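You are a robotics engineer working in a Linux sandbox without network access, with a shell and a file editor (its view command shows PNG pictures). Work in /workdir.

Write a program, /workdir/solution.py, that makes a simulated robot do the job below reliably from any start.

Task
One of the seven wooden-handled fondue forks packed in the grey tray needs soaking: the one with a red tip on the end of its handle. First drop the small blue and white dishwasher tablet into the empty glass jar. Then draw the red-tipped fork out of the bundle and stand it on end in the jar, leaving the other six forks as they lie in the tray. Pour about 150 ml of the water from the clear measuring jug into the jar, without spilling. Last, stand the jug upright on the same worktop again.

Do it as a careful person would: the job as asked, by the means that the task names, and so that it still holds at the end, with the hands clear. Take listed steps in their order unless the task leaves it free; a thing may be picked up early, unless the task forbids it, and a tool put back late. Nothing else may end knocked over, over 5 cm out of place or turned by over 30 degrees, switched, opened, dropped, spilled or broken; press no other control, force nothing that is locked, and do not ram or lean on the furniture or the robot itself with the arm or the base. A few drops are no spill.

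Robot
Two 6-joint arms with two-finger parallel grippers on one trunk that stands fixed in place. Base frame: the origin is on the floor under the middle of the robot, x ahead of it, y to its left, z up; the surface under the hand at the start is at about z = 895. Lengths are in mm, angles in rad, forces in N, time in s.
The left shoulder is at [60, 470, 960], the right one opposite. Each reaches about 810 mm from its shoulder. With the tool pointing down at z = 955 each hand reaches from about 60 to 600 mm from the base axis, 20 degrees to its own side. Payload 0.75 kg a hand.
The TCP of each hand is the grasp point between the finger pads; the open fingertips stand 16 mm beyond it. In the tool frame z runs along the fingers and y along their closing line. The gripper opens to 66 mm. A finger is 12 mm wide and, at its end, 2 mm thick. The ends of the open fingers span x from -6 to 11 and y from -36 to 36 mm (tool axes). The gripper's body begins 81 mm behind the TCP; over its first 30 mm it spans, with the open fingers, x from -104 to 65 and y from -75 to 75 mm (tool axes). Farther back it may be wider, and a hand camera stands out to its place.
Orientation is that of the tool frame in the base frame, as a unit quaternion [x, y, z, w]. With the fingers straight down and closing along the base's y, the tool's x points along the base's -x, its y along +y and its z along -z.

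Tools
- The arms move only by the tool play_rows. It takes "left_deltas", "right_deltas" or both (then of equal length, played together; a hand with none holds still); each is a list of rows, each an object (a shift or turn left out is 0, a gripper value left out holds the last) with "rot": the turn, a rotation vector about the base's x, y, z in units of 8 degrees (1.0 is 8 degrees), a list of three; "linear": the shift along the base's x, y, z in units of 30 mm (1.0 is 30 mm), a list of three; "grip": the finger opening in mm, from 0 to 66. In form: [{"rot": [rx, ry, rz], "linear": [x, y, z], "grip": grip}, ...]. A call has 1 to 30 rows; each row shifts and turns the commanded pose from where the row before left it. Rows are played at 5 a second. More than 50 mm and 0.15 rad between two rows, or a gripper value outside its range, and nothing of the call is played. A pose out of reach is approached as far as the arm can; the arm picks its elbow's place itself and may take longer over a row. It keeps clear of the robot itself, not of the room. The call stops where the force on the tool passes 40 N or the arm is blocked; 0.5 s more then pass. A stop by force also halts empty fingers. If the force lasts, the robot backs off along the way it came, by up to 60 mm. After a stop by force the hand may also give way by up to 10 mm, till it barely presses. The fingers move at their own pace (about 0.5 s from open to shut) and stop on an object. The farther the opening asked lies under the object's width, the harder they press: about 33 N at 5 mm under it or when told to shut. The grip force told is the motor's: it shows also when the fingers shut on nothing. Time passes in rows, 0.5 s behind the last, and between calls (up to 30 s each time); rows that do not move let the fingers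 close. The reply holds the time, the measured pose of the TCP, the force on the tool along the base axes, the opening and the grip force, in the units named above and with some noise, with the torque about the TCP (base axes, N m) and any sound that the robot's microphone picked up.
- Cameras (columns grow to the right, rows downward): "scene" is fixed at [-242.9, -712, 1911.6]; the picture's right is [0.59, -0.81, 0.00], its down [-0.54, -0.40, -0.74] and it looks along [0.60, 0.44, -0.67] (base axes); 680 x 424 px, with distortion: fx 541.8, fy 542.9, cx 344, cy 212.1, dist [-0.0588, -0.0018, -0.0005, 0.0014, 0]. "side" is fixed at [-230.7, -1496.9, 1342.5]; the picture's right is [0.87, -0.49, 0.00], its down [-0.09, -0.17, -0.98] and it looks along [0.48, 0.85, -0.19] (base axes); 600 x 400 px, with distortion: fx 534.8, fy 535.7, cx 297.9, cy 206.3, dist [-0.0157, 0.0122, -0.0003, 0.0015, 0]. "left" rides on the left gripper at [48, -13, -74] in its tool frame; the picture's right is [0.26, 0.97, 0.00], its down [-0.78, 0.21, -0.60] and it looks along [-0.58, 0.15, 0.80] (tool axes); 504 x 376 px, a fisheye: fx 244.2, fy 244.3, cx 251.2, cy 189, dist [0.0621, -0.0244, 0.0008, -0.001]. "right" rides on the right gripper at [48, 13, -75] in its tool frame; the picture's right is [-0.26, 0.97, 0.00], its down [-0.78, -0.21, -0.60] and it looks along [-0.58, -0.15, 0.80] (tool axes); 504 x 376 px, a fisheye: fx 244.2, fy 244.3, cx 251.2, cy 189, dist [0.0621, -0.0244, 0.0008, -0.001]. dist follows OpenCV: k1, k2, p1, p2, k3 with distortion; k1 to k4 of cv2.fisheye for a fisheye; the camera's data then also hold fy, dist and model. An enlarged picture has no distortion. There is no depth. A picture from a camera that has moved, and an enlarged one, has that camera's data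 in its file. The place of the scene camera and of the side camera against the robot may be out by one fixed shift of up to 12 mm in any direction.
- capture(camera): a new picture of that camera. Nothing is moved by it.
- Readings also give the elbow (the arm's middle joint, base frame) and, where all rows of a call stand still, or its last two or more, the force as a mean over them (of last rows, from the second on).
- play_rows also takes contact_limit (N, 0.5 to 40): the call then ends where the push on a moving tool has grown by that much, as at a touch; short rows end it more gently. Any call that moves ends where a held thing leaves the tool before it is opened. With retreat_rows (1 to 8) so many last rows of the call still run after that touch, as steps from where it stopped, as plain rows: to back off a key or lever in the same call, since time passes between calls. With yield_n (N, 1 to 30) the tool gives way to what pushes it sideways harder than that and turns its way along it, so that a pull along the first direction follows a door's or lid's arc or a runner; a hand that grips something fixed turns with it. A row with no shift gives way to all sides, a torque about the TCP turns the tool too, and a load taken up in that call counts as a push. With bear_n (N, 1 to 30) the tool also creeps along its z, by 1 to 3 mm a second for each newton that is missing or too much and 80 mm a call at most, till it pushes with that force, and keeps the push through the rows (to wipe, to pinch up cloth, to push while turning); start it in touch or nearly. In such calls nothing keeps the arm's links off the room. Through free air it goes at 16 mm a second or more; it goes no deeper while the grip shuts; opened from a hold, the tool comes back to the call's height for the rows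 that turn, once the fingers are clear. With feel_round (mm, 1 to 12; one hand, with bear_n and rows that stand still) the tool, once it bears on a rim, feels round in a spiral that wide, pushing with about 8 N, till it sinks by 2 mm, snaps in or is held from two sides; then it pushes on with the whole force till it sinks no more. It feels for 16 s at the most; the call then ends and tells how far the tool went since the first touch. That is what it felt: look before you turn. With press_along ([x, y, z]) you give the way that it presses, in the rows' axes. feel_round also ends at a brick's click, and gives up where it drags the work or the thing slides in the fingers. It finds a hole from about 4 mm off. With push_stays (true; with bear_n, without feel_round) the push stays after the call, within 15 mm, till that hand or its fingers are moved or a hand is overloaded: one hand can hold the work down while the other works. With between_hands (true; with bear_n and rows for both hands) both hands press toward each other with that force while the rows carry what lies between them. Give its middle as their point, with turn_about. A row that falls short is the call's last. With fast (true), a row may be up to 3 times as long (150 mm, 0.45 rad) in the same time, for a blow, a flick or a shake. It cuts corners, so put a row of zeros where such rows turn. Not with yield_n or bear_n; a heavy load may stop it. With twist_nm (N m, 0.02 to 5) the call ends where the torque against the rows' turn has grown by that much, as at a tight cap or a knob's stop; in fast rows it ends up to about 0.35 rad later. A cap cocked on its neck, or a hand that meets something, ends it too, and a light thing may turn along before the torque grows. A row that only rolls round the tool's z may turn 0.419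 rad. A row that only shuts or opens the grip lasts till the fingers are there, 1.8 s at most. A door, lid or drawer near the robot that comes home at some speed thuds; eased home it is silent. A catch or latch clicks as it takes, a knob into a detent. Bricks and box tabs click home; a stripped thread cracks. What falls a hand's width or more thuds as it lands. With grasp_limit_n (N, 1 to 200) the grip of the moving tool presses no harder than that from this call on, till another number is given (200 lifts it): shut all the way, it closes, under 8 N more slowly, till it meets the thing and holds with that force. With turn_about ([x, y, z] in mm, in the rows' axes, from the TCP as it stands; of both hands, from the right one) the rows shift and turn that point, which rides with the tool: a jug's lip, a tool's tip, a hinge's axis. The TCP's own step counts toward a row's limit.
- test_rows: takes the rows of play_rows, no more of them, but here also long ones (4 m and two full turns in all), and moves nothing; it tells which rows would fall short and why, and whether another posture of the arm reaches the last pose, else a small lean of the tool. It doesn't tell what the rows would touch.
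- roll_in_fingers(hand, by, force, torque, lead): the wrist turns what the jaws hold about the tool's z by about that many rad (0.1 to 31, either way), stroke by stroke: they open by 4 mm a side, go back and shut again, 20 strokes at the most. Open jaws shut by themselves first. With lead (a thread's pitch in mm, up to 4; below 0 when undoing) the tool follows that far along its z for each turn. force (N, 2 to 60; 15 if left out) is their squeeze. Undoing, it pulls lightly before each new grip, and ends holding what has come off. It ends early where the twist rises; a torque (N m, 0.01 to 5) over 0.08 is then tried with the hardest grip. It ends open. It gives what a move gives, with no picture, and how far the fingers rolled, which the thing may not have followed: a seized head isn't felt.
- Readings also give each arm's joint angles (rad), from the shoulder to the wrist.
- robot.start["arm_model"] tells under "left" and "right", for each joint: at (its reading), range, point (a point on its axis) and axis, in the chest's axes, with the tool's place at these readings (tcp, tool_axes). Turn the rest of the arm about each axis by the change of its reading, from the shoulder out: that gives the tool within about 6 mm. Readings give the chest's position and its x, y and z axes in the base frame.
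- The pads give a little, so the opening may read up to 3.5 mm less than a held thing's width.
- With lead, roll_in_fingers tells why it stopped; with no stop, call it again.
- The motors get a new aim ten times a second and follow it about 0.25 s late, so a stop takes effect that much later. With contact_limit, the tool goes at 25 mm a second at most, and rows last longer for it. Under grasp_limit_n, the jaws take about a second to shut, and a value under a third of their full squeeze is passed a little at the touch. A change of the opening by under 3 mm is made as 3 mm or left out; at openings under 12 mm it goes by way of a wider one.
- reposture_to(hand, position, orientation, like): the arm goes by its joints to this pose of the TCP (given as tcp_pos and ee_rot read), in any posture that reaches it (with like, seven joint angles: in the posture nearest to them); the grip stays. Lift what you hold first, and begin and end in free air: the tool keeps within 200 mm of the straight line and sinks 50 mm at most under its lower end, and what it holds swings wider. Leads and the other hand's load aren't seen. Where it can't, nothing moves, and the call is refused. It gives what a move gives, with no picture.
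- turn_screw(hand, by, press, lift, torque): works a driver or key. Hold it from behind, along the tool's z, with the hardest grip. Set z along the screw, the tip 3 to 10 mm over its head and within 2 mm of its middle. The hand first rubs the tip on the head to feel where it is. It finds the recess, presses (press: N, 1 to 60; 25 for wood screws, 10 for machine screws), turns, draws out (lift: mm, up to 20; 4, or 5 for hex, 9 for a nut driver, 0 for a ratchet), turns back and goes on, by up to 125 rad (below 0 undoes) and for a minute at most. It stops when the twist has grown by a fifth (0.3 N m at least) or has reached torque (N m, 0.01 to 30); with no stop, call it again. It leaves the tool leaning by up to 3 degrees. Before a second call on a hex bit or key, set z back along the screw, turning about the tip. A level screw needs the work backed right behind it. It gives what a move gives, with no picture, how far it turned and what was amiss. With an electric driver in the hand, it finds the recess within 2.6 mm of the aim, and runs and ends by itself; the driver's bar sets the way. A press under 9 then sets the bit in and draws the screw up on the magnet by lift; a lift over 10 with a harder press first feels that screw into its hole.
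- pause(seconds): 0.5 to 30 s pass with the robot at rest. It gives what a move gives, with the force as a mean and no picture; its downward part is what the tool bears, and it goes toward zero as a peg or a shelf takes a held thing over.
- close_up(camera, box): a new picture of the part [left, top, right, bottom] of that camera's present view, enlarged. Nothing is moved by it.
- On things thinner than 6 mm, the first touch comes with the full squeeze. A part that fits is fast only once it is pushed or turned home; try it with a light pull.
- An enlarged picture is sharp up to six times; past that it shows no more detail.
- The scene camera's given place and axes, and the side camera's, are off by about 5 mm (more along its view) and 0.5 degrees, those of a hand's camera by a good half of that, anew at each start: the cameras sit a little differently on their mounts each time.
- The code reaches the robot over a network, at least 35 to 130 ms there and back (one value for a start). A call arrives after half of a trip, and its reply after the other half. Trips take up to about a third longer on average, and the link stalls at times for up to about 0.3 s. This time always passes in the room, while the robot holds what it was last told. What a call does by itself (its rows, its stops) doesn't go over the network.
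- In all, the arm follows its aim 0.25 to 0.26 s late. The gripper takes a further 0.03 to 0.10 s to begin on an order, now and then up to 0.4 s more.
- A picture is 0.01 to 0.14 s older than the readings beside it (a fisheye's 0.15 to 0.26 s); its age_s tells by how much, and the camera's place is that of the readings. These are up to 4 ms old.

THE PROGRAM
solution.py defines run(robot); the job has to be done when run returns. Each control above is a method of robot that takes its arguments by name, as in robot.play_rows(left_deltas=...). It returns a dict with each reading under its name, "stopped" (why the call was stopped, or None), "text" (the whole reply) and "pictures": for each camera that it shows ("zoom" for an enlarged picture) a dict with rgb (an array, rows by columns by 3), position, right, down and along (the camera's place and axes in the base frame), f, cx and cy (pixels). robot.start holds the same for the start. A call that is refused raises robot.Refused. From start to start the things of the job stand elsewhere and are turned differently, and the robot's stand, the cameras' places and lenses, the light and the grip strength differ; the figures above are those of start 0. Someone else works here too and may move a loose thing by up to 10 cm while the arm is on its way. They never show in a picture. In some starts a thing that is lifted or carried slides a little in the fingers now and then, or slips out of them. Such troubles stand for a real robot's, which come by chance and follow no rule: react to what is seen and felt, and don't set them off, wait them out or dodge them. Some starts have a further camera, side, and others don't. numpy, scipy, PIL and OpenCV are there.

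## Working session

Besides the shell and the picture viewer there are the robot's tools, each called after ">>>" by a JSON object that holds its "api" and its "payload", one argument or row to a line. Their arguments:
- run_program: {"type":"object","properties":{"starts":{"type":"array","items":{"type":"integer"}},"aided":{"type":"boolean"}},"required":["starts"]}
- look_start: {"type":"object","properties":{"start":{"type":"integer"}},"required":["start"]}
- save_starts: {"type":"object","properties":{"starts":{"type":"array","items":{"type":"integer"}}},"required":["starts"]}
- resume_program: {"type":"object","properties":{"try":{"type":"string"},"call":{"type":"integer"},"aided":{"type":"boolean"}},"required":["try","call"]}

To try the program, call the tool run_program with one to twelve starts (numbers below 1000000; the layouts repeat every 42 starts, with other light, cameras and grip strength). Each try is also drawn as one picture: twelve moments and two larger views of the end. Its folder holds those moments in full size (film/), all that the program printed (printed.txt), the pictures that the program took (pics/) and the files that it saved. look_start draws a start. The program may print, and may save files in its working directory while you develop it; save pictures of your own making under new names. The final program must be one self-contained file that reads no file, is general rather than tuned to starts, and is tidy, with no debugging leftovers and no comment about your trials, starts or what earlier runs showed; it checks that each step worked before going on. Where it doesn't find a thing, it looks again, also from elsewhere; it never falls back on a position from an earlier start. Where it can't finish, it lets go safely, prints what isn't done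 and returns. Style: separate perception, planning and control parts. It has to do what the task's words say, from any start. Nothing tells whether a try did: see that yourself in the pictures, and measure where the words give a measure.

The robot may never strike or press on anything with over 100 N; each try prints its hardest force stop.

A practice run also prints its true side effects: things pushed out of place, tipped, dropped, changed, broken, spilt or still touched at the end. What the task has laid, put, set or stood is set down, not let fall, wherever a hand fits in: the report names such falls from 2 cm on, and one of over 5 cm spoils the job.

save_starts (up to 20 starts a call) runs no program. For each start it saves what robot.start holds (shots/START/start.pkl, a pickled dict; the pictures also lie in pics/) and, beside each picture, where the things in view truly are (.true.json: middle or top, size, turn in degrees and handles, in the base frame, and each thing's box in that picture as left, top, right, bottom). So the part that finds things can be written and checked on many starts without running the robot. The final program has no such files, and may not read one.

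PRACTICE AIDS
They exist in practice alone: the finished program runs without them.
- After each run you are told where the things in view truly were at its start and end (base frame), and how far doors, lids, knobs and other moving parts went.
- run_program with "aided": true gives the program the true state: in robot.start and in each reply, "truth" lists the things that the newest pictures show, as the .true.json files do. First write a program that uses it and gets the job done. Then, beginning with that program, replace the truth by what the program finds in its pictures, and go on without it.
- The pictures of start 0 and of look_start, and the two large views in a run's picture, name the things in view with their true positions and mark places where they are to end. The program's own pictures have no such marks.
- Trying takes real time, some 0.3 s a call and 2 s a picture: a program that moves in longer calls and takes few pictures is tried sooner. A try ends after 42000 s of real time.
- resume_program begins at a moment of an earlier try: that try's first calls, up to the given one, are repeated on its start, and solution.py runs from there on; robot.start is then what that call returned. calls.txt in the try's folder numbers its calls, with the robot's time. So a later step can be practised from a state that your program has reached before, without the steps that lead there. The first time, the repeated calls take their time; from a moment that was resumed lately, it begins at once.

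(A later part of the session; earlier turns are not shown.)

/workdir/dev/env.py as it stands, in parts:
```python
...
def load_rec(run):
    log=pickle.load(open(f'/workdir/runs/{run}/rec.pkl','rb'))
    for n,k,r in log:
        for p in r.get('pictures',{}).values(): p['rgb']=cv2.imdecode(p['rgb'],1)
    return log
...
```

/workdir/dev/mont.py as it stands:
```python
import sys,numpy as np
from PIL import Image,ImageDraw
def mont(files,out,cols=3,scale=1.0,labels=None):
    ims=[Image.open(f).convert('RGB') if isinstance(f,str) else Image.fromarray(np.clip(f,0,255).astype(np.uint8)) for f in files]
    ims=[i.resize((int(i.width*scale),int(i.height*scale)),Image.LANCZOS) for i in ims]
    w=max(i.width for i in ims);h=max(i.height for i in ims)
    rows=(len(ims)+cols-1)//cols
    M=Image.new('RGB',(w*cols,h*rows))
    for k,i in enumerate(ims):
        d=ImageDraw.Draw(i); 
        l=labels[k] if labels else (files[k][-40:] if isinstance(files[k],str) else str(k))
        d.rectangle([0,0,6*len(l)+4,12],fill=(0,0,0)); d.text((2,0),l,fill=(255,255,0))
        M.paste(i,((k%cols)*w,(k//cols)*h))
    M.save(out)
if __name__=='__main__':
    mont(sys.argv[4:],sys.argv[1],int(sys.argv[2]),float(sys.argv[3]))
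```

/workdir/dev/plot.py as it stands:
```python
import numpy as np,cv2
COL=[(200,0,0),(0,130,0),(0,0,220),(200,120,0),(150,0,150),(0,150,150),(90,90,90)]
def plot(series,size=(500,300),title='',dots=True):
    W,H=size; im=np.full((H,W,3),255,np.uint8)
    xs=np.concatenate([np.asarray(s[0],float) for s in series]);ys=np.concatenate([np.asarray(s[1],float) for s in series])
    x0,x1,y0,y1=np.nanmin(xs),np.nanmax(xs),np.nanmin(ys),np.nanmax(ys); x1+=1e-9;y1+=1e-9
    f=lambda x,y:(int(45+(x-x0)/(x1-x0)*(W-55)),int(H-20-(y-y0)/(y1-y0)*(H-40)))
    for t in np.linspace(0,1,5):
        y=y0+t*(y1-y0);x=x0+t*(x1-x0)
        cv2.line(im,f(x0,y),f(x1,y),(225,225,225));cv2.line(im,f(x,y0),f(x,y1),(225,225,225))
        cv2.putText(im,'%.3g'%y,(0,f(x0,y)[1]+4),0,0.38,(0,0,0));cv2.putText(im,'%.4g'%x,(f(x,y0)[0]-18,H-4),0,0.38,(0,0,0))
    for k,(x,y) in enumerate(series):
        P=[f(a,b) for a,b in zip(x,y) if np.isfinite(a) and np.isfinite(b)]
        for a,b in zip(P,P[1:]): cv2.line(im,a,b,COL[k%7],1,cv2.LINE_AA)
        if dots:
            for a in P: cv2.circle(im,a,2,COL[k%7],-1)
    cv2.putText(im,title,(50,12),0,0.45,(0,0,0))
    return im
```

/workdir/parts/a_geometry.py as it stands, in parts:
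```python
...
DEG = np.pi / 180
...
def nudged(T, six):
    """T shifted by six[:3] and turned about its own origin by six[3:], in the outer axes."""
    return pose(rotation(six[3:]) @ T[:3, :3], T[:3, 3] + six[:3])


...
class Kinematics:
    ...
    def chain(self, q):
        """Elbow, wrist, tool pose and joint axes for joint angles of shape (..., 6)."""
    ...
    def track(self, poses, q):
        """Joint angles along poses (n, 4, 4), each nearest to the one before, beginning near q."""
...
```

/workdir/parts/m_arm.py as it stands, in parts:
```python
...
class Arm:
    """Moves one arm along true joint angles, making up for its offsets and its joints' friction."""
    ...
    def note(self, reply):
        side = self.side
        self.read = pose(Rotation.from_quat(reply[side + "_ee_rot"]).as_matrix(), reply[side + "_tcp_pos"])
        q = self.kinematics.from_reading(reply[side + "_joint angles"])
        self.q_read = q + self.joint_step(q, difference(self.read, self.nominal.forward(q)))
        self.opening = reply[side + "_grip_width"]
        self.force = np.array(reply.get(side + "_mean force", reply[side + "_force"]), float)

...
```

View /workdir/runs/020_start500/film.png

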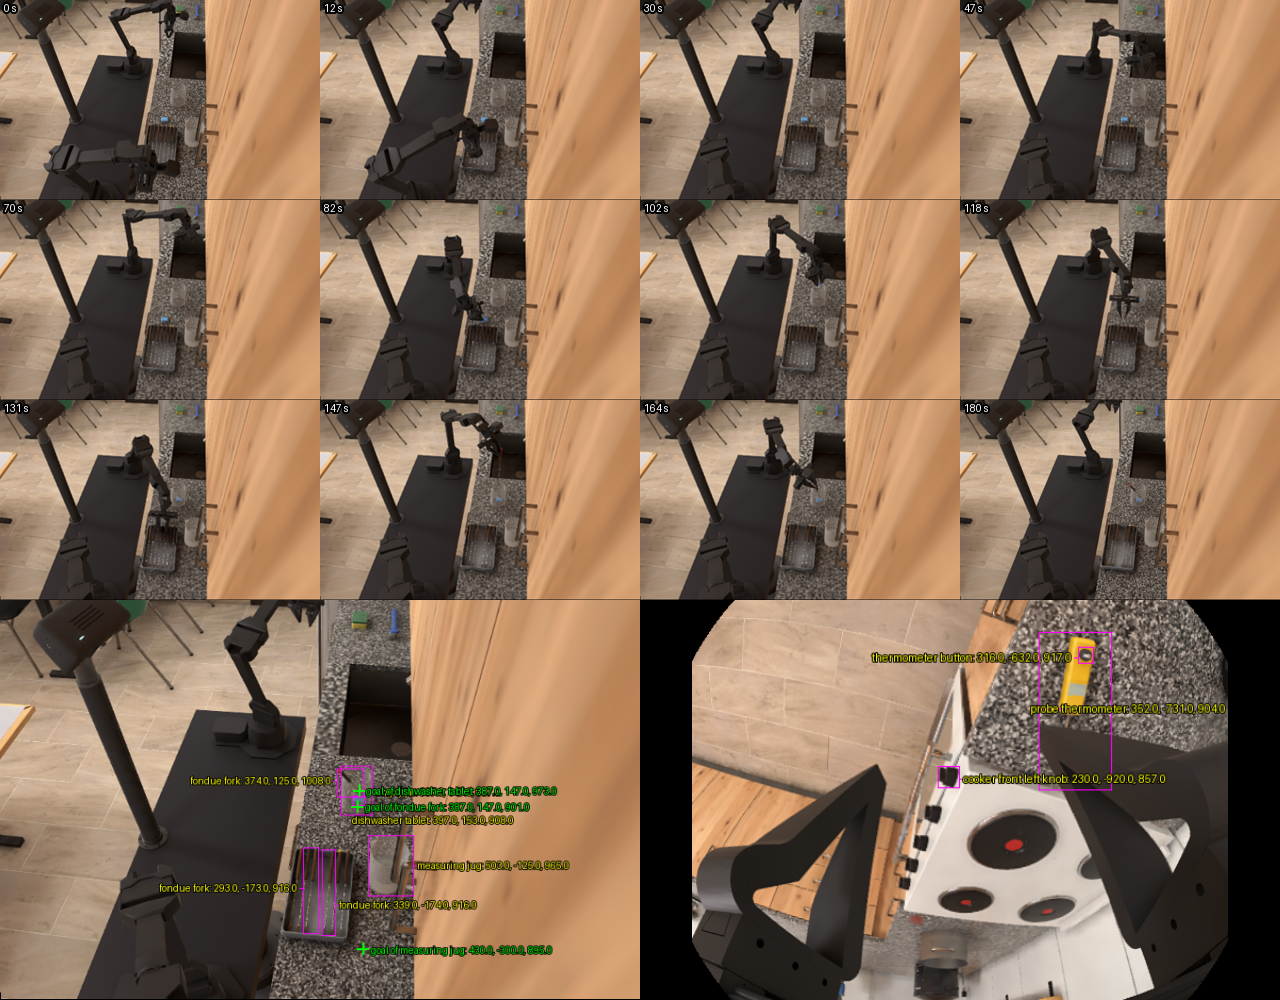

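```bash
cd /workdir; cat runs/020_start501/calls.txt | tail -14 | cut -c1-150; cat > dev/pics.py <<'EOF'
exec(open('/workdir/dev/env.py').read())
# usage: pics.py run first last [scale] [cols] [kinds]
run=sys.argv[1]; log=load_rec(run); a,b=int(sys.argv[2]),int(sys.argv[3]); ims=[];lab=[]
for i,(n,k,r) in enumerate(log):
    if a<=i<=b and (len(sys.argv)<7 or any(w in n+k.get('camera','') for w in sys.argv[6].split(','))):
        for name,p in r.get('pictures',{}).items(): ims.append(cv2.resize(p['rgb'],None,fx=504/p['rgb'].shape[1],fy=504/p['rgb'].shape[1],interpolation=cv2.INTER_AREA)); lab.append('%d %s'%(i,k.get('camera')))
mont(ims,'out/m.png',int(sys.argv[5]) if len(sys.argv)>5 else 4,float(sys.argv[4]) if len(sys.argv)>4 else 0.7,lab)
EOF
python3 dev/pics.py 020_start500 48 90 0.7 4
```

```text
22 49.3 s play_rows
23 49.4 s capture
24 56.5 s play_rows
25 72.8 s play_rows
26 76.9 s play_rows
27 79.0 s play_rows
28 80.1 s pause
29 80.3 s capture
30 80.8 s close_up
31 82.9 s play_rows
32 83.9 s play_rows
33 86.2 s play_rows
34 89.0 s play_rows
35 92.0 s play_rows
```

View /workdir/out/m.png

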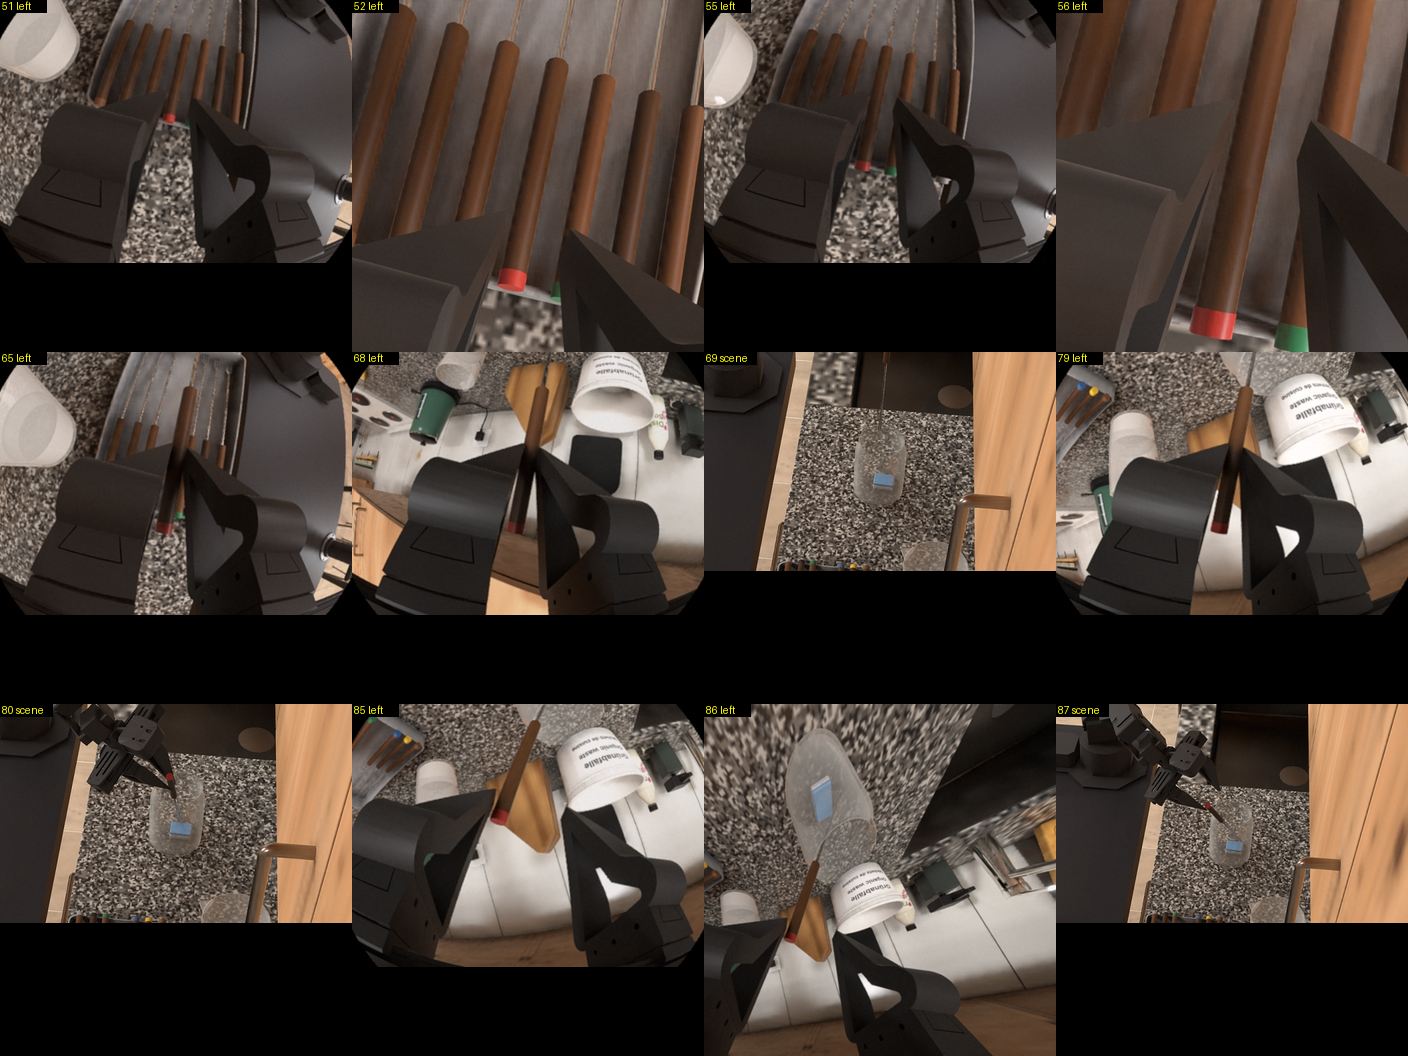

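```bash
cd /workdir; cat > dev/calls.py <<'EOF'
exec(open('/workdir/dev/env.py').read())
log=load_rec(sys.argv[1]); a,b=int(sys.argv[2]),int(sys.argv[3])
for i,(n,k,r) in enumerate(log):
    if a<=i<=b:
        h=[x for x in('left','right') if x+'_deltas' in k]
        if h:
            h=h[0]; d=30*np.sum([row.get('linear',[0,0,0]) for row in k[h+'_deltas']],0)
            print(i,'%.1f'%r['time'],h[0],len(k[h+'_deltas']),'cmd',d.round(1),'tcp',r[h+'_tcp_pos'],'F',r[h+'_force'],'g',r[h+'_grip_width'],r[h+'_grip_force'],r['stopped'] or '',[l for l in r['text'].split('\n') if 'sound' in l.lower() or 'hear' in l.lower()] or '')
        else: print(i,n,k.get('camera',''))
EOF
python3 dev/calls.py 020_start500 31 66; python3 dev/calls.py 020_start501 26 36
```

```text
31 85.5 l 8 cmd [ 12.1   6.4 -24.5] tcp [316.0, 10.9, 907.5] F [0.8, -4.6, 6.3] g 42.0 0.1  
32 87.3 l 2 cmd [0 0 0] tcp [316.3, 11.8, 906.0] F [-2.5, 4.2, 5.0] g 25.6 12.6  
33 90.3 l 12 cmd [ -1.4  -1.8 105.8] tcp [315.6, 9.2, 986.1] F [-0.7, 1.9, -10.7] g 25.4 12.4  
34 96.4 l 27 cmd [ 68.1 145.1  90. ] tcp [388.1, 150.0, 1088.3] F [15.3, -14.6, 7.3] g 25.4 13.4  
35 pause 
36 capture left
37 close_up left
38 close_up scene
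39 101.4 l 8 cmd [  2.5  -2.3 -45.4] tcp [386.8, 151.8, 1057.3] F [2.4, -4.1, 6.4] g 25.4 12.8  
40 102.4 l 2 cmd [ 2.4 -3.9 -4.6] tcp [387.9, 150.8, 1049.9] F [-8.7, 9.0, -3.4] g 25.4 12.8  
41 104.7 l 8 cmd [ -1.5   0.  -34.4] tcp [388.2, 149.0, 1020.8] F [1.6, -1.7, 7.6] g 25.4 13.0  
42 105.7 l 2 cmd [0 0 0] tcp [387.5, 148.7, 1020.4] F [1.4, -2.8, 7.2] g 34.6 0.0  ['heard: thud']
43 108.3 l 10 cmd [ 3.7  3.  68.1] tcp [389.5, 152.0, 1082.1] F [-14.3, 12.1, -10.8] g 34.6 0.0  
44 pause 
45 capture left
46 close_up left
47 close_up scene
48 117.8 l 28 cmd [ -69.4 -203.5  -63.1] tcp [323.8, -50.8, 1023.6] F [3.8, -2.3, 6.5] g 16.6 0.1  
49 119.8 l 7 cmd [  4.3   3.4 -30.1] tcp [326.2, -48.4, 991.8] F [3.7, -5.0, 6.6] g 16.6 0.0  
50 pause 
51 capture left
52 close_up left
53 124.3 l 11 cmd [ -3.  -40.1 -29.4] tcp [322.8, -84.4, 956.8] F [-10.5, 18.2, -1.8] g 16.6 0.2  
54 pause 
55 capture left
56 close_up left
57 128.9 l 11 cmd [  2.7   3.1 -29.4] tcp [326.0, -86.1, 939.6] F [1.7, -2.5, 10.6] g 16.4 0.0  
58 129.9 l 2 cmd [-3.8  0.2 -7.4] tcp [326.7, -86.9, 939.0] F [4.4, -4.3, 12.3] g 16.2 0.1  
59 130.9 l 2 cmd [-3.2  3.  -7.4] tcp [326.5, -86.8, 938.9] F [10.2, -14.0, 16.4] g 16.1 0.1  
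60 132.0 l 2 cmd [-2.9  1.9 -6.1] tcp [324.7, -86.7, 938.5] F [12.0, -18.3, 18.8] g 15.4 0.1  
61 133.2 l 2 cmd [0 0 0] tcp [323.4, -86.2, 938.0] F [8.2, -13.8, 16.9] g 8.8 32.9  
62 135.6 l 9 cmd [ 5.5 -0.3 41.4] tcp [320.0, -79.1, 942.5] F [-9.9, 14.0, -3.0] g 8.8 33.3  
63 138.9 l 13 cmd [  0.7  -4.8 100. ] tcp [323.7, -87.5, 1024.6] F [-3.5, 4.4, -10.2] g 8.8 33.3  
64 pause 
65 capture left
66 146.7 l 28 cmd [ 54.2 240.2 198.4] tcp [377.3, 154.6, 1255.4] F [-0.4, 0.9, 2.4] g 8.8 32.9  
26 76.9 r 17 cmd [ 59.5 275.7 -22.8] tcp [452.8, -116.2, 996.4] F [-16.0, -15.3, -5.4] g 41.9 0.1  
27 79.0 r 7 cmd [-11.2 -12.7 -18.6] tcp [443.9, -125.8, 965.0] F [17.8, 15.3, 2.5] g 41.9 0.0  
28 pause 
29 capture right
30 close_up right
31 82.9 r 7 cmd [ 11.1   4.9 -40.8] tcp [453.6, -120.4, 943.1] F [3.3, 3.4, 6.6] g 41.9 0.0  
32 83.9 r 2 cmd [-0.4  2.1 -5.6] tcp [453.0, -121.5, 933.9] F [-11.1, -9.7, -1.9] g 41.9 0.1  
33 86.2 r 8 cmd [  5.5   6.7 -20. ] tcp [456.4, -116.0, 912.7] F [-10.7, -10.0, 0.3] g 41.9 0.0  
34 89.0 r 2 cmd [0 0 0] tcp [458.3, -113.5, 912.9] F [5.5, 5.4, 5.3] g 0.0 17.9  
35 92.0 r 12 cmd [ -1.9  -7.2 101.8] tcp [457.8, -119.8, 994.0] F [-2.1, -2.4, -9.9] g 0.0 18.0  
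```

```bash
cd /workdir; cat > dev/t_fric.py <<'EOF'
exec(open('/workdir/dev/env.py').read())
def levers(K,q):
    e,w,T,ax=K.chain(q); tip=w+0.45*(T[:3,3]-w)
    pts=[((K.shoulder+e)/2,0.8),((e+w)/2,0.9),(tip,0.9)]
    piv=[K.shoulder]*2+[e]+[w]*3; first=[0,0,1,2,2,2]
    return np.array([sum(np.cross(p-piv[j],-9.81*m*Z)@ax[j] for p,m in pts[first[j]:])/1000 for j in range(6)])
def data(run):
    log=load_rec(run); out=[]
    for h in('left','right'):
        class R: start=log[0][2]
        a=Arm(R,h); C=a.read.copy(); K=a.nominal; qc=a.q_read.copy(); 
        for i,(n,k,r) in enumerate(log[1:],1):
            if h+'_deltas' not in k: continue
            qs=[qc]
            for row in k[h+'_deltas']:
                C=nudged(C,np.r_[30*np.array(row.get('linear',[0,0,0])),8*DEG*np.array(row.get('rot',[0,0,0]))]); qs.append(K.track(C[None],qs[-1])[0])
            qs=np.array(qs); qc=qs[-1]; q0=a.q_read.copy(); a.note(r)
            if r['stopped']: C=a.read.copy(); qc=a.q_read.copy(); continue
            way=np.zeros(6)
            for j in range(6):
                d=qs[-1,j]-qs[::-1,j]; m=np.flatnonzero(np.abs(d)>3.5*DEG)
                if len(m) and np.all(d[:m[0]]*d[m[0]]>=-1e-4): way[j]=np.sign(d[m[0]])
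            out.append((h,i,(qc-a.q_read)/DEG,way,levers(K,a.q_read),len(qs)))
    return out
if __name__=='__main__':
  ims=[]
  for run in sys.argv[1:]:
    D=data(run)
    for j in range(6):
        ser=[]
        for h in('left','right'):
            for w in(1,-1):
                P=np.array([(d[4][j] if j in(1,2,3,4) else d[1],d[2][j]) for d in D if d[0]==h and d[3][j]==w]+[(np.nan,np.nan)]); P=P[np.argsort(P[:,0])]; ser.append((P[:,0],P[:,1]))
        ims.append(plot(ser,(250,220),'%s J%d'%(run[-8:],j+1)))
  mont(ims,'out/m.png',6,1,['']*len(ims))
EOF
python3 dev/t_fric.py 020_start500 020_start501 013_start5 019_start42 2>&1 | tail -3
```

```text
(no output)
```

View /workdir/out/m.png

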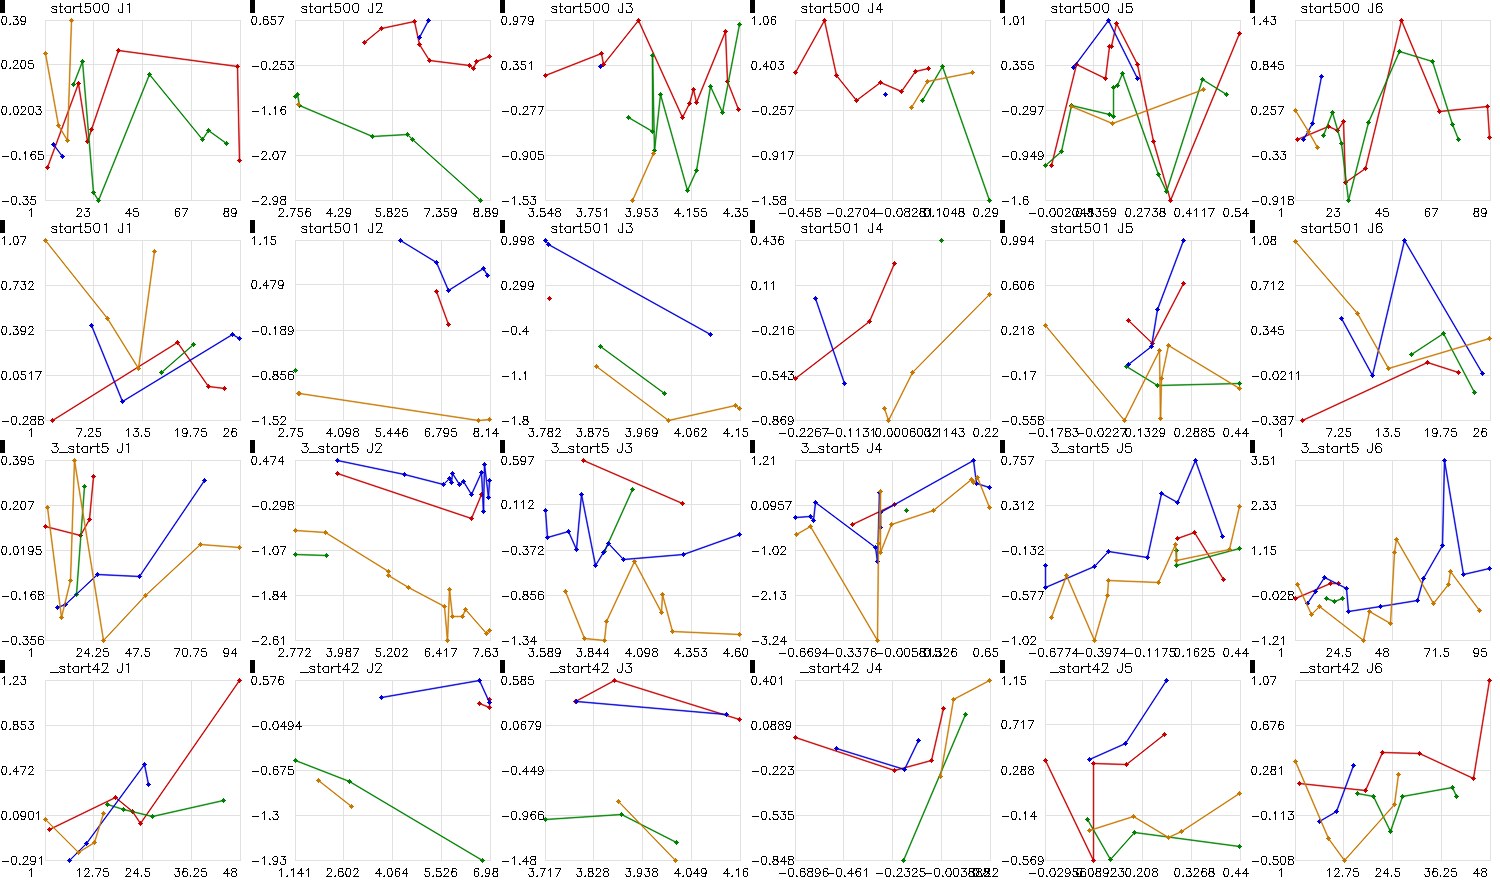

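```bash
cd /workdir; wc -l parts/*.py dev/*.py exp/*.py; cat dev/build.sh
```

```text
   239 parts/a_geometry.py
    83 parts/b_outline.py
   202 parts/c_worktop.py
   243 parts/d_things.py
   164 parts/f_space.py
   282 parts/g_plans.py
   131 parts/m_arm.py
   118 parts/n_eyes.py
   176 parts/p_job.py
     9 dev/calls.py
    54 dev/env.py
    16 dev/mont.py
     7 dev/pics.py
    18 dev/plot.py
    42 dev/rec.py
    16 dev/summ.py
    14 dev/summ2.py
    45 dev/t_ba.py
    15 dev/t_cab.py
    32 dev/t_cal.py
    15 dev/t_find.py
    29 dev/t_fing.py
    39 dev/t_fing2.py
    35 dev/t_fric.py
    20 dev/t_grain.py
    13 dev/t_hand.py
    11 dev/t_kin.py
    66 dev/t_loc.py
    34 dev/t_model.py
    15 dev/t_model2.py
    18 dev/t_model3.py
    23 dev/t_model4.py
     8 dev/t_p2.py
    17 dev/t_plan.py
    22 dev/t_prof.py
     9 dev/t_survey.py
    23 dev/t_true.py
    13 dev/t_v.py
    13 dev/t_w.py
    24 dev/t_wire.py
    19 dev/t_wire2.py
    24 exp/base.py
    49 exp/collect.py
    14 exp/e1.py
    24 exp/e2.py
    40 exp/e3.py
    38 exp/e3h.py
     3 exp/e4.py
     7 exp/e5.py
    13 exp/e6.py
     9 exp/e7.py
    18 exp/fric.py
    21 exp/prof.py
    41 exp/survey.py
    16 exp/truth.py
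  2689 total
#!/bin/bash
cd /workdir; cat parts/*.py "$@" > solution.py; python3 -m py_compile solution.py && wc -l solution.py
```

```bash
cd /workdir; cat parts/a_geometry.py parts/b_outline.py
```

```text
import copy

import cv2
import numpy as np
from scipy import ndimage, optimize
from scipy.sparse import csgraph
from scipy.spatial.transform import Rotation

# ======================================================================================
# Geometry: poses are 4 x 4 matrices, lengths mm, angles rad
# ======================================================================================

X, Y, Z = np.eye(3)
DEG = np.pi / 180


def unit(v):
    v = np.asarray(v, float)
    return v / np.linalg.norm(v, axis=-1, keepdims=True)


def wrap(a):
    return (a + np.pi) % (2 * np.pi) - np.pi


def heading(yaw):
    return np.array([np.cos(yaw), np.sin(yaw), 0.0])


def rotation(vector):
    return cv2.Rodrigues(np.asarray(vector, float).reshape(3, 1))[0]


def rotvec(R):
    return Rotation.from_matrix(R).as_rotvec()


def pose(R=None, p=(0, 0, 0)):
    T = np.eye(4)
    if R is not None:
        T[:3, :3] = R
    T[:3, 3] = p
    return T


def inverse(T):
    return pose(T[:3, :3].T, -T[:3, :3].T @ T[:3, 3])


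def apply(T, points):
    return np.asarray(points, float) @ T[:3, :3].T + T[:3, 3]


def shifted(T, shift):
    return pose(T[:3, :3], T[:3, 3] + shift)


def turned(T, vector, about):
    R = rotation(vector)
    return pose(R @ T[:3, :3], about + R @ (T[:3, 3] - about))


def nudged(T, six):
    """T shifted by six[:3] and turned about its own origin by six[3:], in the outer axes."""
    return pose(rotation(six[3:]) @ T[:3, :3], T[:3, 3] + six[:3])


def difference(A, B):
    """The six numbers that nudge B into A."""
    return np.r_[A[:3, 3] - B[:3, 3], rotvec(A[:3, :3] @ B[:3, :3].T)]


def between(A, B, t):
    return nudged(A, t * difference(B, A))


def tool_axes(along, closing):
    """The tool's rotation with its fingers along one direction and closing near another."""
    z = unit(along)
    y = unit(closing - (closing @ z) * z)
    return np.column_stack([np.cross(y, z), y, z])


def tool_facing(yaw, lean):
    """Fingers down and leaning out towards yaw, with the camera looking that way."""
    return tool_axes(np.sin(lean) * heading(yaw) - np.cos(lean) * Z, heading(yaw + np.pi / 2))


class Kinematics:
    """One arm: waist, shoulder, elbow and a spherical wrist, measured off the robot's arm model."""

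    def __init__(self, model, chest):
        used = [0, 1, 3, 4, 5, 6]
        point = np.array(model["point"])[used] + chest
        axis = np.array(model["axis"])[used]
        at = np.array(model["at"])[used]
        self.sign = np.array([1, 0, 0, 1, 0, 1]) * np.sign(axis[0, 2]) + np.array([0, 1, 1, 0, 1, 0])
        self.low, self.high = np.array(model["range"])[used].T
        self.shoulder = point[1]
        upper, fore = point[2] - point[1], point[4] - point[2]
        self.upper, self.fore = np.linalg.norm(upper), np.linalg.norm(fore)
        self.hand = np.linalg.norm(np.array(model["tcp"]) + chest - point[4])
        out = heading(at[0] * self.sign[0])
        self.upper_zero = np.arctan2(upper @ out, upper[2]) - at[1]
        self.fore_zero = np.arctan2(fore @ out, fore[2]) - at[1] - at[2]

    def from_reading(self, angles):
        return np.array(angles, float)[[0, 1, 3, 4, 5, 6]] * self.sign

    def to_reading(self, q):
        return [float(a) for a in np.insert(q * self.sign, 2, 0.0)]

    @staticmethod
    def about(axis, angle):
        c, s = np.cos(angle), np.sin(angle)
        R = np.zeros(np.shape(angle) + (3, 3))
        i, j = (axis + 1) % 3, (axis + 2) % 3
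        R[..., axis, axis], R[..., i, i], R[..., j, j], R[..., i, j], R[..., j, i] = 1, c, c, -s, s
        return R

    def chain(self, q):
        """Elbow, wrist, tool pose and joint axes for joint angles of shape (..., 6)."""
        q = np.asarray(q, float)
        waist = self.about(2, q[..., 0])
        upper = waist @ self.about(1, q[..., 1] + self.upper_zero)
        fore = waist @ self.about(1, q[..., 1] + q[..., 2] + self.fore_zero)
        rolled = fore @ self.about(2, q[..., 3])
        R = rolled @ self.about(1, q[..., 4]) @ self.about(2, q[..., 5])
        elbow = self.shoulder + self.upper * upper[..., 2]
        wrist = elbow + self.fore * fore[..., 2]
        T = np.zeros(q.shape[:-1] + (4, 4))
        T[..., :3, :3], T[..., :3, 3], T[..., 3, 3] = R, wrist + self.hand * R[..., 2], 1
        axes = np.stack([waist[..., 2], waist[..., 1], waist[..., 1], fore[..., 2], rolled[..., 1], R[..., 2]], -2)
        return elbow, wrist, T, axes

    def forward(self, q):
        return self.chain(q)[2]

    def solve(self, T, flip=False):
        """Elbow-up joint angles for poses (..., 4, 4); NaN where the wrist is out of reach."""
        R = T[..., :3, :3]
        w = T[..., :3, 3] - self.hand * R[..., 2] - self.shoulder
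        q = np.zeros(w.shape[:-1] + (6,))
        q[..., 0] = np.arctan2(w[..., 1], w[..., 0])
        d = np.linalg.norm(w, axis=-1)
        with np.errstate(invalid="ignore"):
            bend = np.arccos((d * d - self.upper ** 2 - self.fore ** 2) / (2 * self.upper * self.fore))
        lean = np.arccos(w[..., 2] / d) - np.arctan2(self.fore * np.sin(bend), self.upper + self.fore * np.cos(bend))
        q[..., 1] = lean - self.upper_zero
        q[..., 2] = lean + bend - self.fore_zero - q[..., 1]
        M = np.swapaxes(self.about(2, q[..., 0]) @ self.about(1, lean + bend), -1, -2) @ R
        s = -1 if flip else 1
        q[..., 3] = np.arctan2(s * M[..., 1, 2], s * M[..., 0, 2])
        q[..., 4] = s * np.arccos(np.clip(M[..., 2, 2], -1, 1))
        q[..., 5] = np.arctan2(s * M[..., 2, 1], -s * M[..., 2, 0])
        return q

    def track(self, poses, q):
        """Joint angles along poses (n, 4, 4), each nearest to the one before, beginning near q."""
        both = np.stack([self.solve(poses), self.solve(poses, flip=True)], 1)
        path = []
        for pair in both:
            steps = wrap(pair - q)
            q = q + steps[np.argmin(np.abs(steps).sum(1))]
            path.append(q)

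    def slack(self, q):
        """The least distance to a joint's end, in rad; negative where there is no solution."""
        room = np.minimum(q - self.low, self.high - q)
        room[..., 2] = np.minimum(room[..., 2], q[..., 2] + self.fore_zero - self.upper_zero)
        return np.nan_to_num(room.min(-1), nan=-1.0)


class Camera:
    """A picture with its lens and the pose of the camera that took it."""

    def __init__(self, shot):
        self.rgb = np.array(shot["rgb"], np.float32)
        axes = np.column_stack([shot["right"], shot["down"], shot["along"]])
        self.told = pose(Rotation.from_matrix(axes).as_matrix(), shot["position"])
        self.T = self.told.copy()
        self.focal = np.array([shot["f"], shot.get("fy", shot["f"])], float)
        self.centre = np.array([shot["cx"], shot["cy"]], float)
        self.fisheye = shot.get("model") == "fisheye"
        self.dist = np.array(shot.get("dist", np.zeros(5)), float)
        self.size = np.array(self.rgb.shape[1::-1])

    @property
    def position(self):
        return self.T[:3, 3]

    def _bend(self, theta):
        t, k = theta * theta, self.dist
        return theta * (1 + t * (k[0] + t * (k[1] + t * (k[2] + t * k[3]))))

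    def _distort(self, xy):
        x, y = xy[..., 0], xy[..., 1]
        k1, k2, p1, p2, k3 = self.dist
        r = np.minimum(x * x + y * y, 1.5)
        g = 1 + r * (k1 + r * (k2 + r * k3))
        return np.stack([x * g + 2 * p1 * x * y + p2 * (r + 2 * x * x), y * g + p1 * (r + 2 * y * y) + 2 * p2 * x * y], -1)

    def project(self, points, T=None):
        T = self.T if T is None else T
        c = (np.asarray(points, float) - T[:3, 3]) @ T[:3, :3]
        if self.fisheye:
            r = np.maximum(np.hypot(c[..., 0], c[..., 1]), 1e-9)
            xy = c[..., :2] * (self._bend(np.minimum(np.arctan2(r, c[..., 2]), 1.45)) / r)[..., None]
        else:
            xy = self._distort(c[..., :2] / np.maximum(c[..., 2:], 1e-3))
        return xy * self.focal + self.centre

    def own_rays(self, pixels):
        """Unit rays through pixels, in the camera's axes."""
        seen = (np.asarray(pixels, float) - self.centre) / self.focal
        if self.fisheye:
            r = np.maximum(np.linalg.norm(seen, axis=-1, keepdims=True), 1e-9)
            theta = r.copy()
            for _ in range(6):
                theta += r - self._bend(theta)
            return np.concatenate([seen / r * np.sin(theta), np.cos(theta)], -1)
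        xy = seen.copy()
        for _ in range(6):
            xy += seen - self._distort(xy)
        return unit(np.concatenate([xy, np.ones_like(xy[..., :1])], -1))

    def rays(self, pixels):
        return self.own_rays(pixels) @ self.T[:3, :3].T

    def on_level(self, pixels, z):
        d = self.rays(pixels)
        return self.position + d * ((z - self.position[2]) / np.minimum(d[..., 2], -1e-3))[..., None]

    def sees(self, pixels, margin=2):
        inside = np.all((pixels >= margin) & (pixels <= self.size - 1 - margin), -1)
        if self.fisheye:
            inside &= np.linalg.norm((pixels - self.centre) / self.focal, axis=-1) < 1.06
        return inside


# ======================================================================================
# Perception: fitting the outline of a known shape to pictures
# ======================================================================================


def sample(image, pixels):
    """The picture's values at pixels of any shape (..., 2)."""
    flat = np.asarray(pixels, np.float32).reshape(-1, 2)
    rows = np.resize(flat, (len(flat) // 1024 + 1, 1024, 2))
    values = cv2.remap(image, rows, None, cv2.INTER_LINEAR, borderMode=cv2.BORDER_REPLICATE)
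    return values.reshape((-1,) + image.shape[2:])[:len(flat)].reshape(pixels.shape[:-1] + image.shape[2:])


def strokes(points, length=None):
    """A polyline as short straight pieces, shape (n, 2, 3)."""
    points = np.asarray(points, float)
    if length:
        parts = [np.linspace(a, b, max(round(np.linalg.norm(b - a) / length), 1), endpoint=False)
                 for a, b in zip(points, points[1:])]
        points = np.concatenate(parts + [points[-1:]])
    return np.stack([points[:-1], points[1:]], 1)


def edge_evidence(camera, ends, offsets, depth):
    """How much the picture differs between the two sides of each stroke, moved sideways by offsets."""
    tangent = ends[:, 1] - ends[:, 0]
    normal = unit(tangent[:, ::-1] * [1, -1] + 1e-9)
    step = offsets[1] - offsets[0]
    n = max(int(round(depth / step)), 2)
    across = offsets[0] + (np.arange(len(offsets) + 2 * n - 1) - n + 0.5) * step
    along = np.linspace(0.04, 0.96, 12)
    pixels = (ends[:, None, None, 0] + across[None, :, None, None] * normal[:, None, None]
              + along[None, None, :, None] * tangent[:, None, None])
    values = sample(camera.rgb, pixels).astype(float)
    channels = np.stack([values.mean(-1), values[..., 0] - values[..., 2]], -1)
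    floor = np.array([3.0, 3.0]) ** 2
    sums = [np.cumsum(np.pad((channels ** k).mean(2), ((0, 0), (1, 0), (0, 0))), 1) for k in (1, 2)]
    mean, square = [(s[:, n:] - s[:, :-n]) / n for s in sums]
    spread = np.maximum(square - mean ** 2, 0) + floor
    both = (spread[:, n:] + spread[:, :-n]) / 2 + (mean[:, n:] - mean[:, :-n]) ** 2 / 4
    score = (np.log(both) - np.log(spread[:, n:] * spread[:, :-n]) / 2).sum(-1)
    score[~camera.sees(pixels[:, n:-n + 1, 6], 3)] = 0
    return score, normal


def fit_outline(outline, cameras, start, spread, reaches, depth=3.0):
    """Adjust the numbers of a shape till its outline lies on edges in the pictures.

    outline(numbers, camera) gives strokes in space; it is searched for within each of reaches
    (mm) in turn. Returns the numbers and the mean evidence under each picture's strokes.
    """
    start, spread = np.array(start, float), np.array(spread, float)
    numbers = start.copy()
    for reach in reaches:
        grid = np.linspace(-reach, reach, 2 * int(np.clip(reach * 3, 8, 30)) + 1)
        scores, slopes, owner = [], [], []
        for index, camera in enumerate(cameras):
            space = outline(numbers, camera)
            ends = camera.project(space)
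            scale = camera.focal[0] / np.median(np.linalg.norm(space[:, 0] - camera.position, axis=1))
            score, normal = edge_evidence(camera, ends, grid * scale, max(depth * scale, 2.5))
            moved = [camera.project(outline(numbers + 0.01 * d, camera)) - ends for d in np.diag(spread)]
            used = camera.sees(ends.mean(1), 4)
            slopes.append((np.einsum("pnek,nk->np", moved, normal) / (0.02 * scale))[used])
            scores.append(np.sqrt(np.maximum(score[used], 0)))
            owner.append(np.full(used.sum(), index))
        score, slope, owner = np.concatenate(scores), np.concatenate(slopes), np.concatenate(owner)
        if len(score) < 4:
            return numbers, np.zeros(len(cameras))
        step, drawn = np.zeros(len(start)), (numbers - start) / spread
        for width in np.repeat(np.geomspace(reach * 0.7, max(reach / 8, 0.5), 6), 4):
            near = np.exp(-0.5 * ((grid - (slope @ step)[:, None]) / width) ** 2)
            odds = near * np.exp(6 * np.minimum(score, 1.5))
            total = odds.sum(1) + 1e-9
            trust = total / (total + 20 * near.sum(1) + 1e-9) / max(width / 2, 0.5) ** 2
            aim = odds @ grid / total
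            step = np.linalg.solve((slope.T * trust) @ slope + np.eye(len(start)), (slope.T * trust) @ aim - drawn)
        numbers = numbers + step * spread
    near = np.abs(grid - (slope @ step)[:, None]) < 0.8
    under = (score * near).max(1)
    return numbers, np.array([under[owner == i].mean() if (owner == i).any() else 0.0 for i in range(len(cameras))])
```

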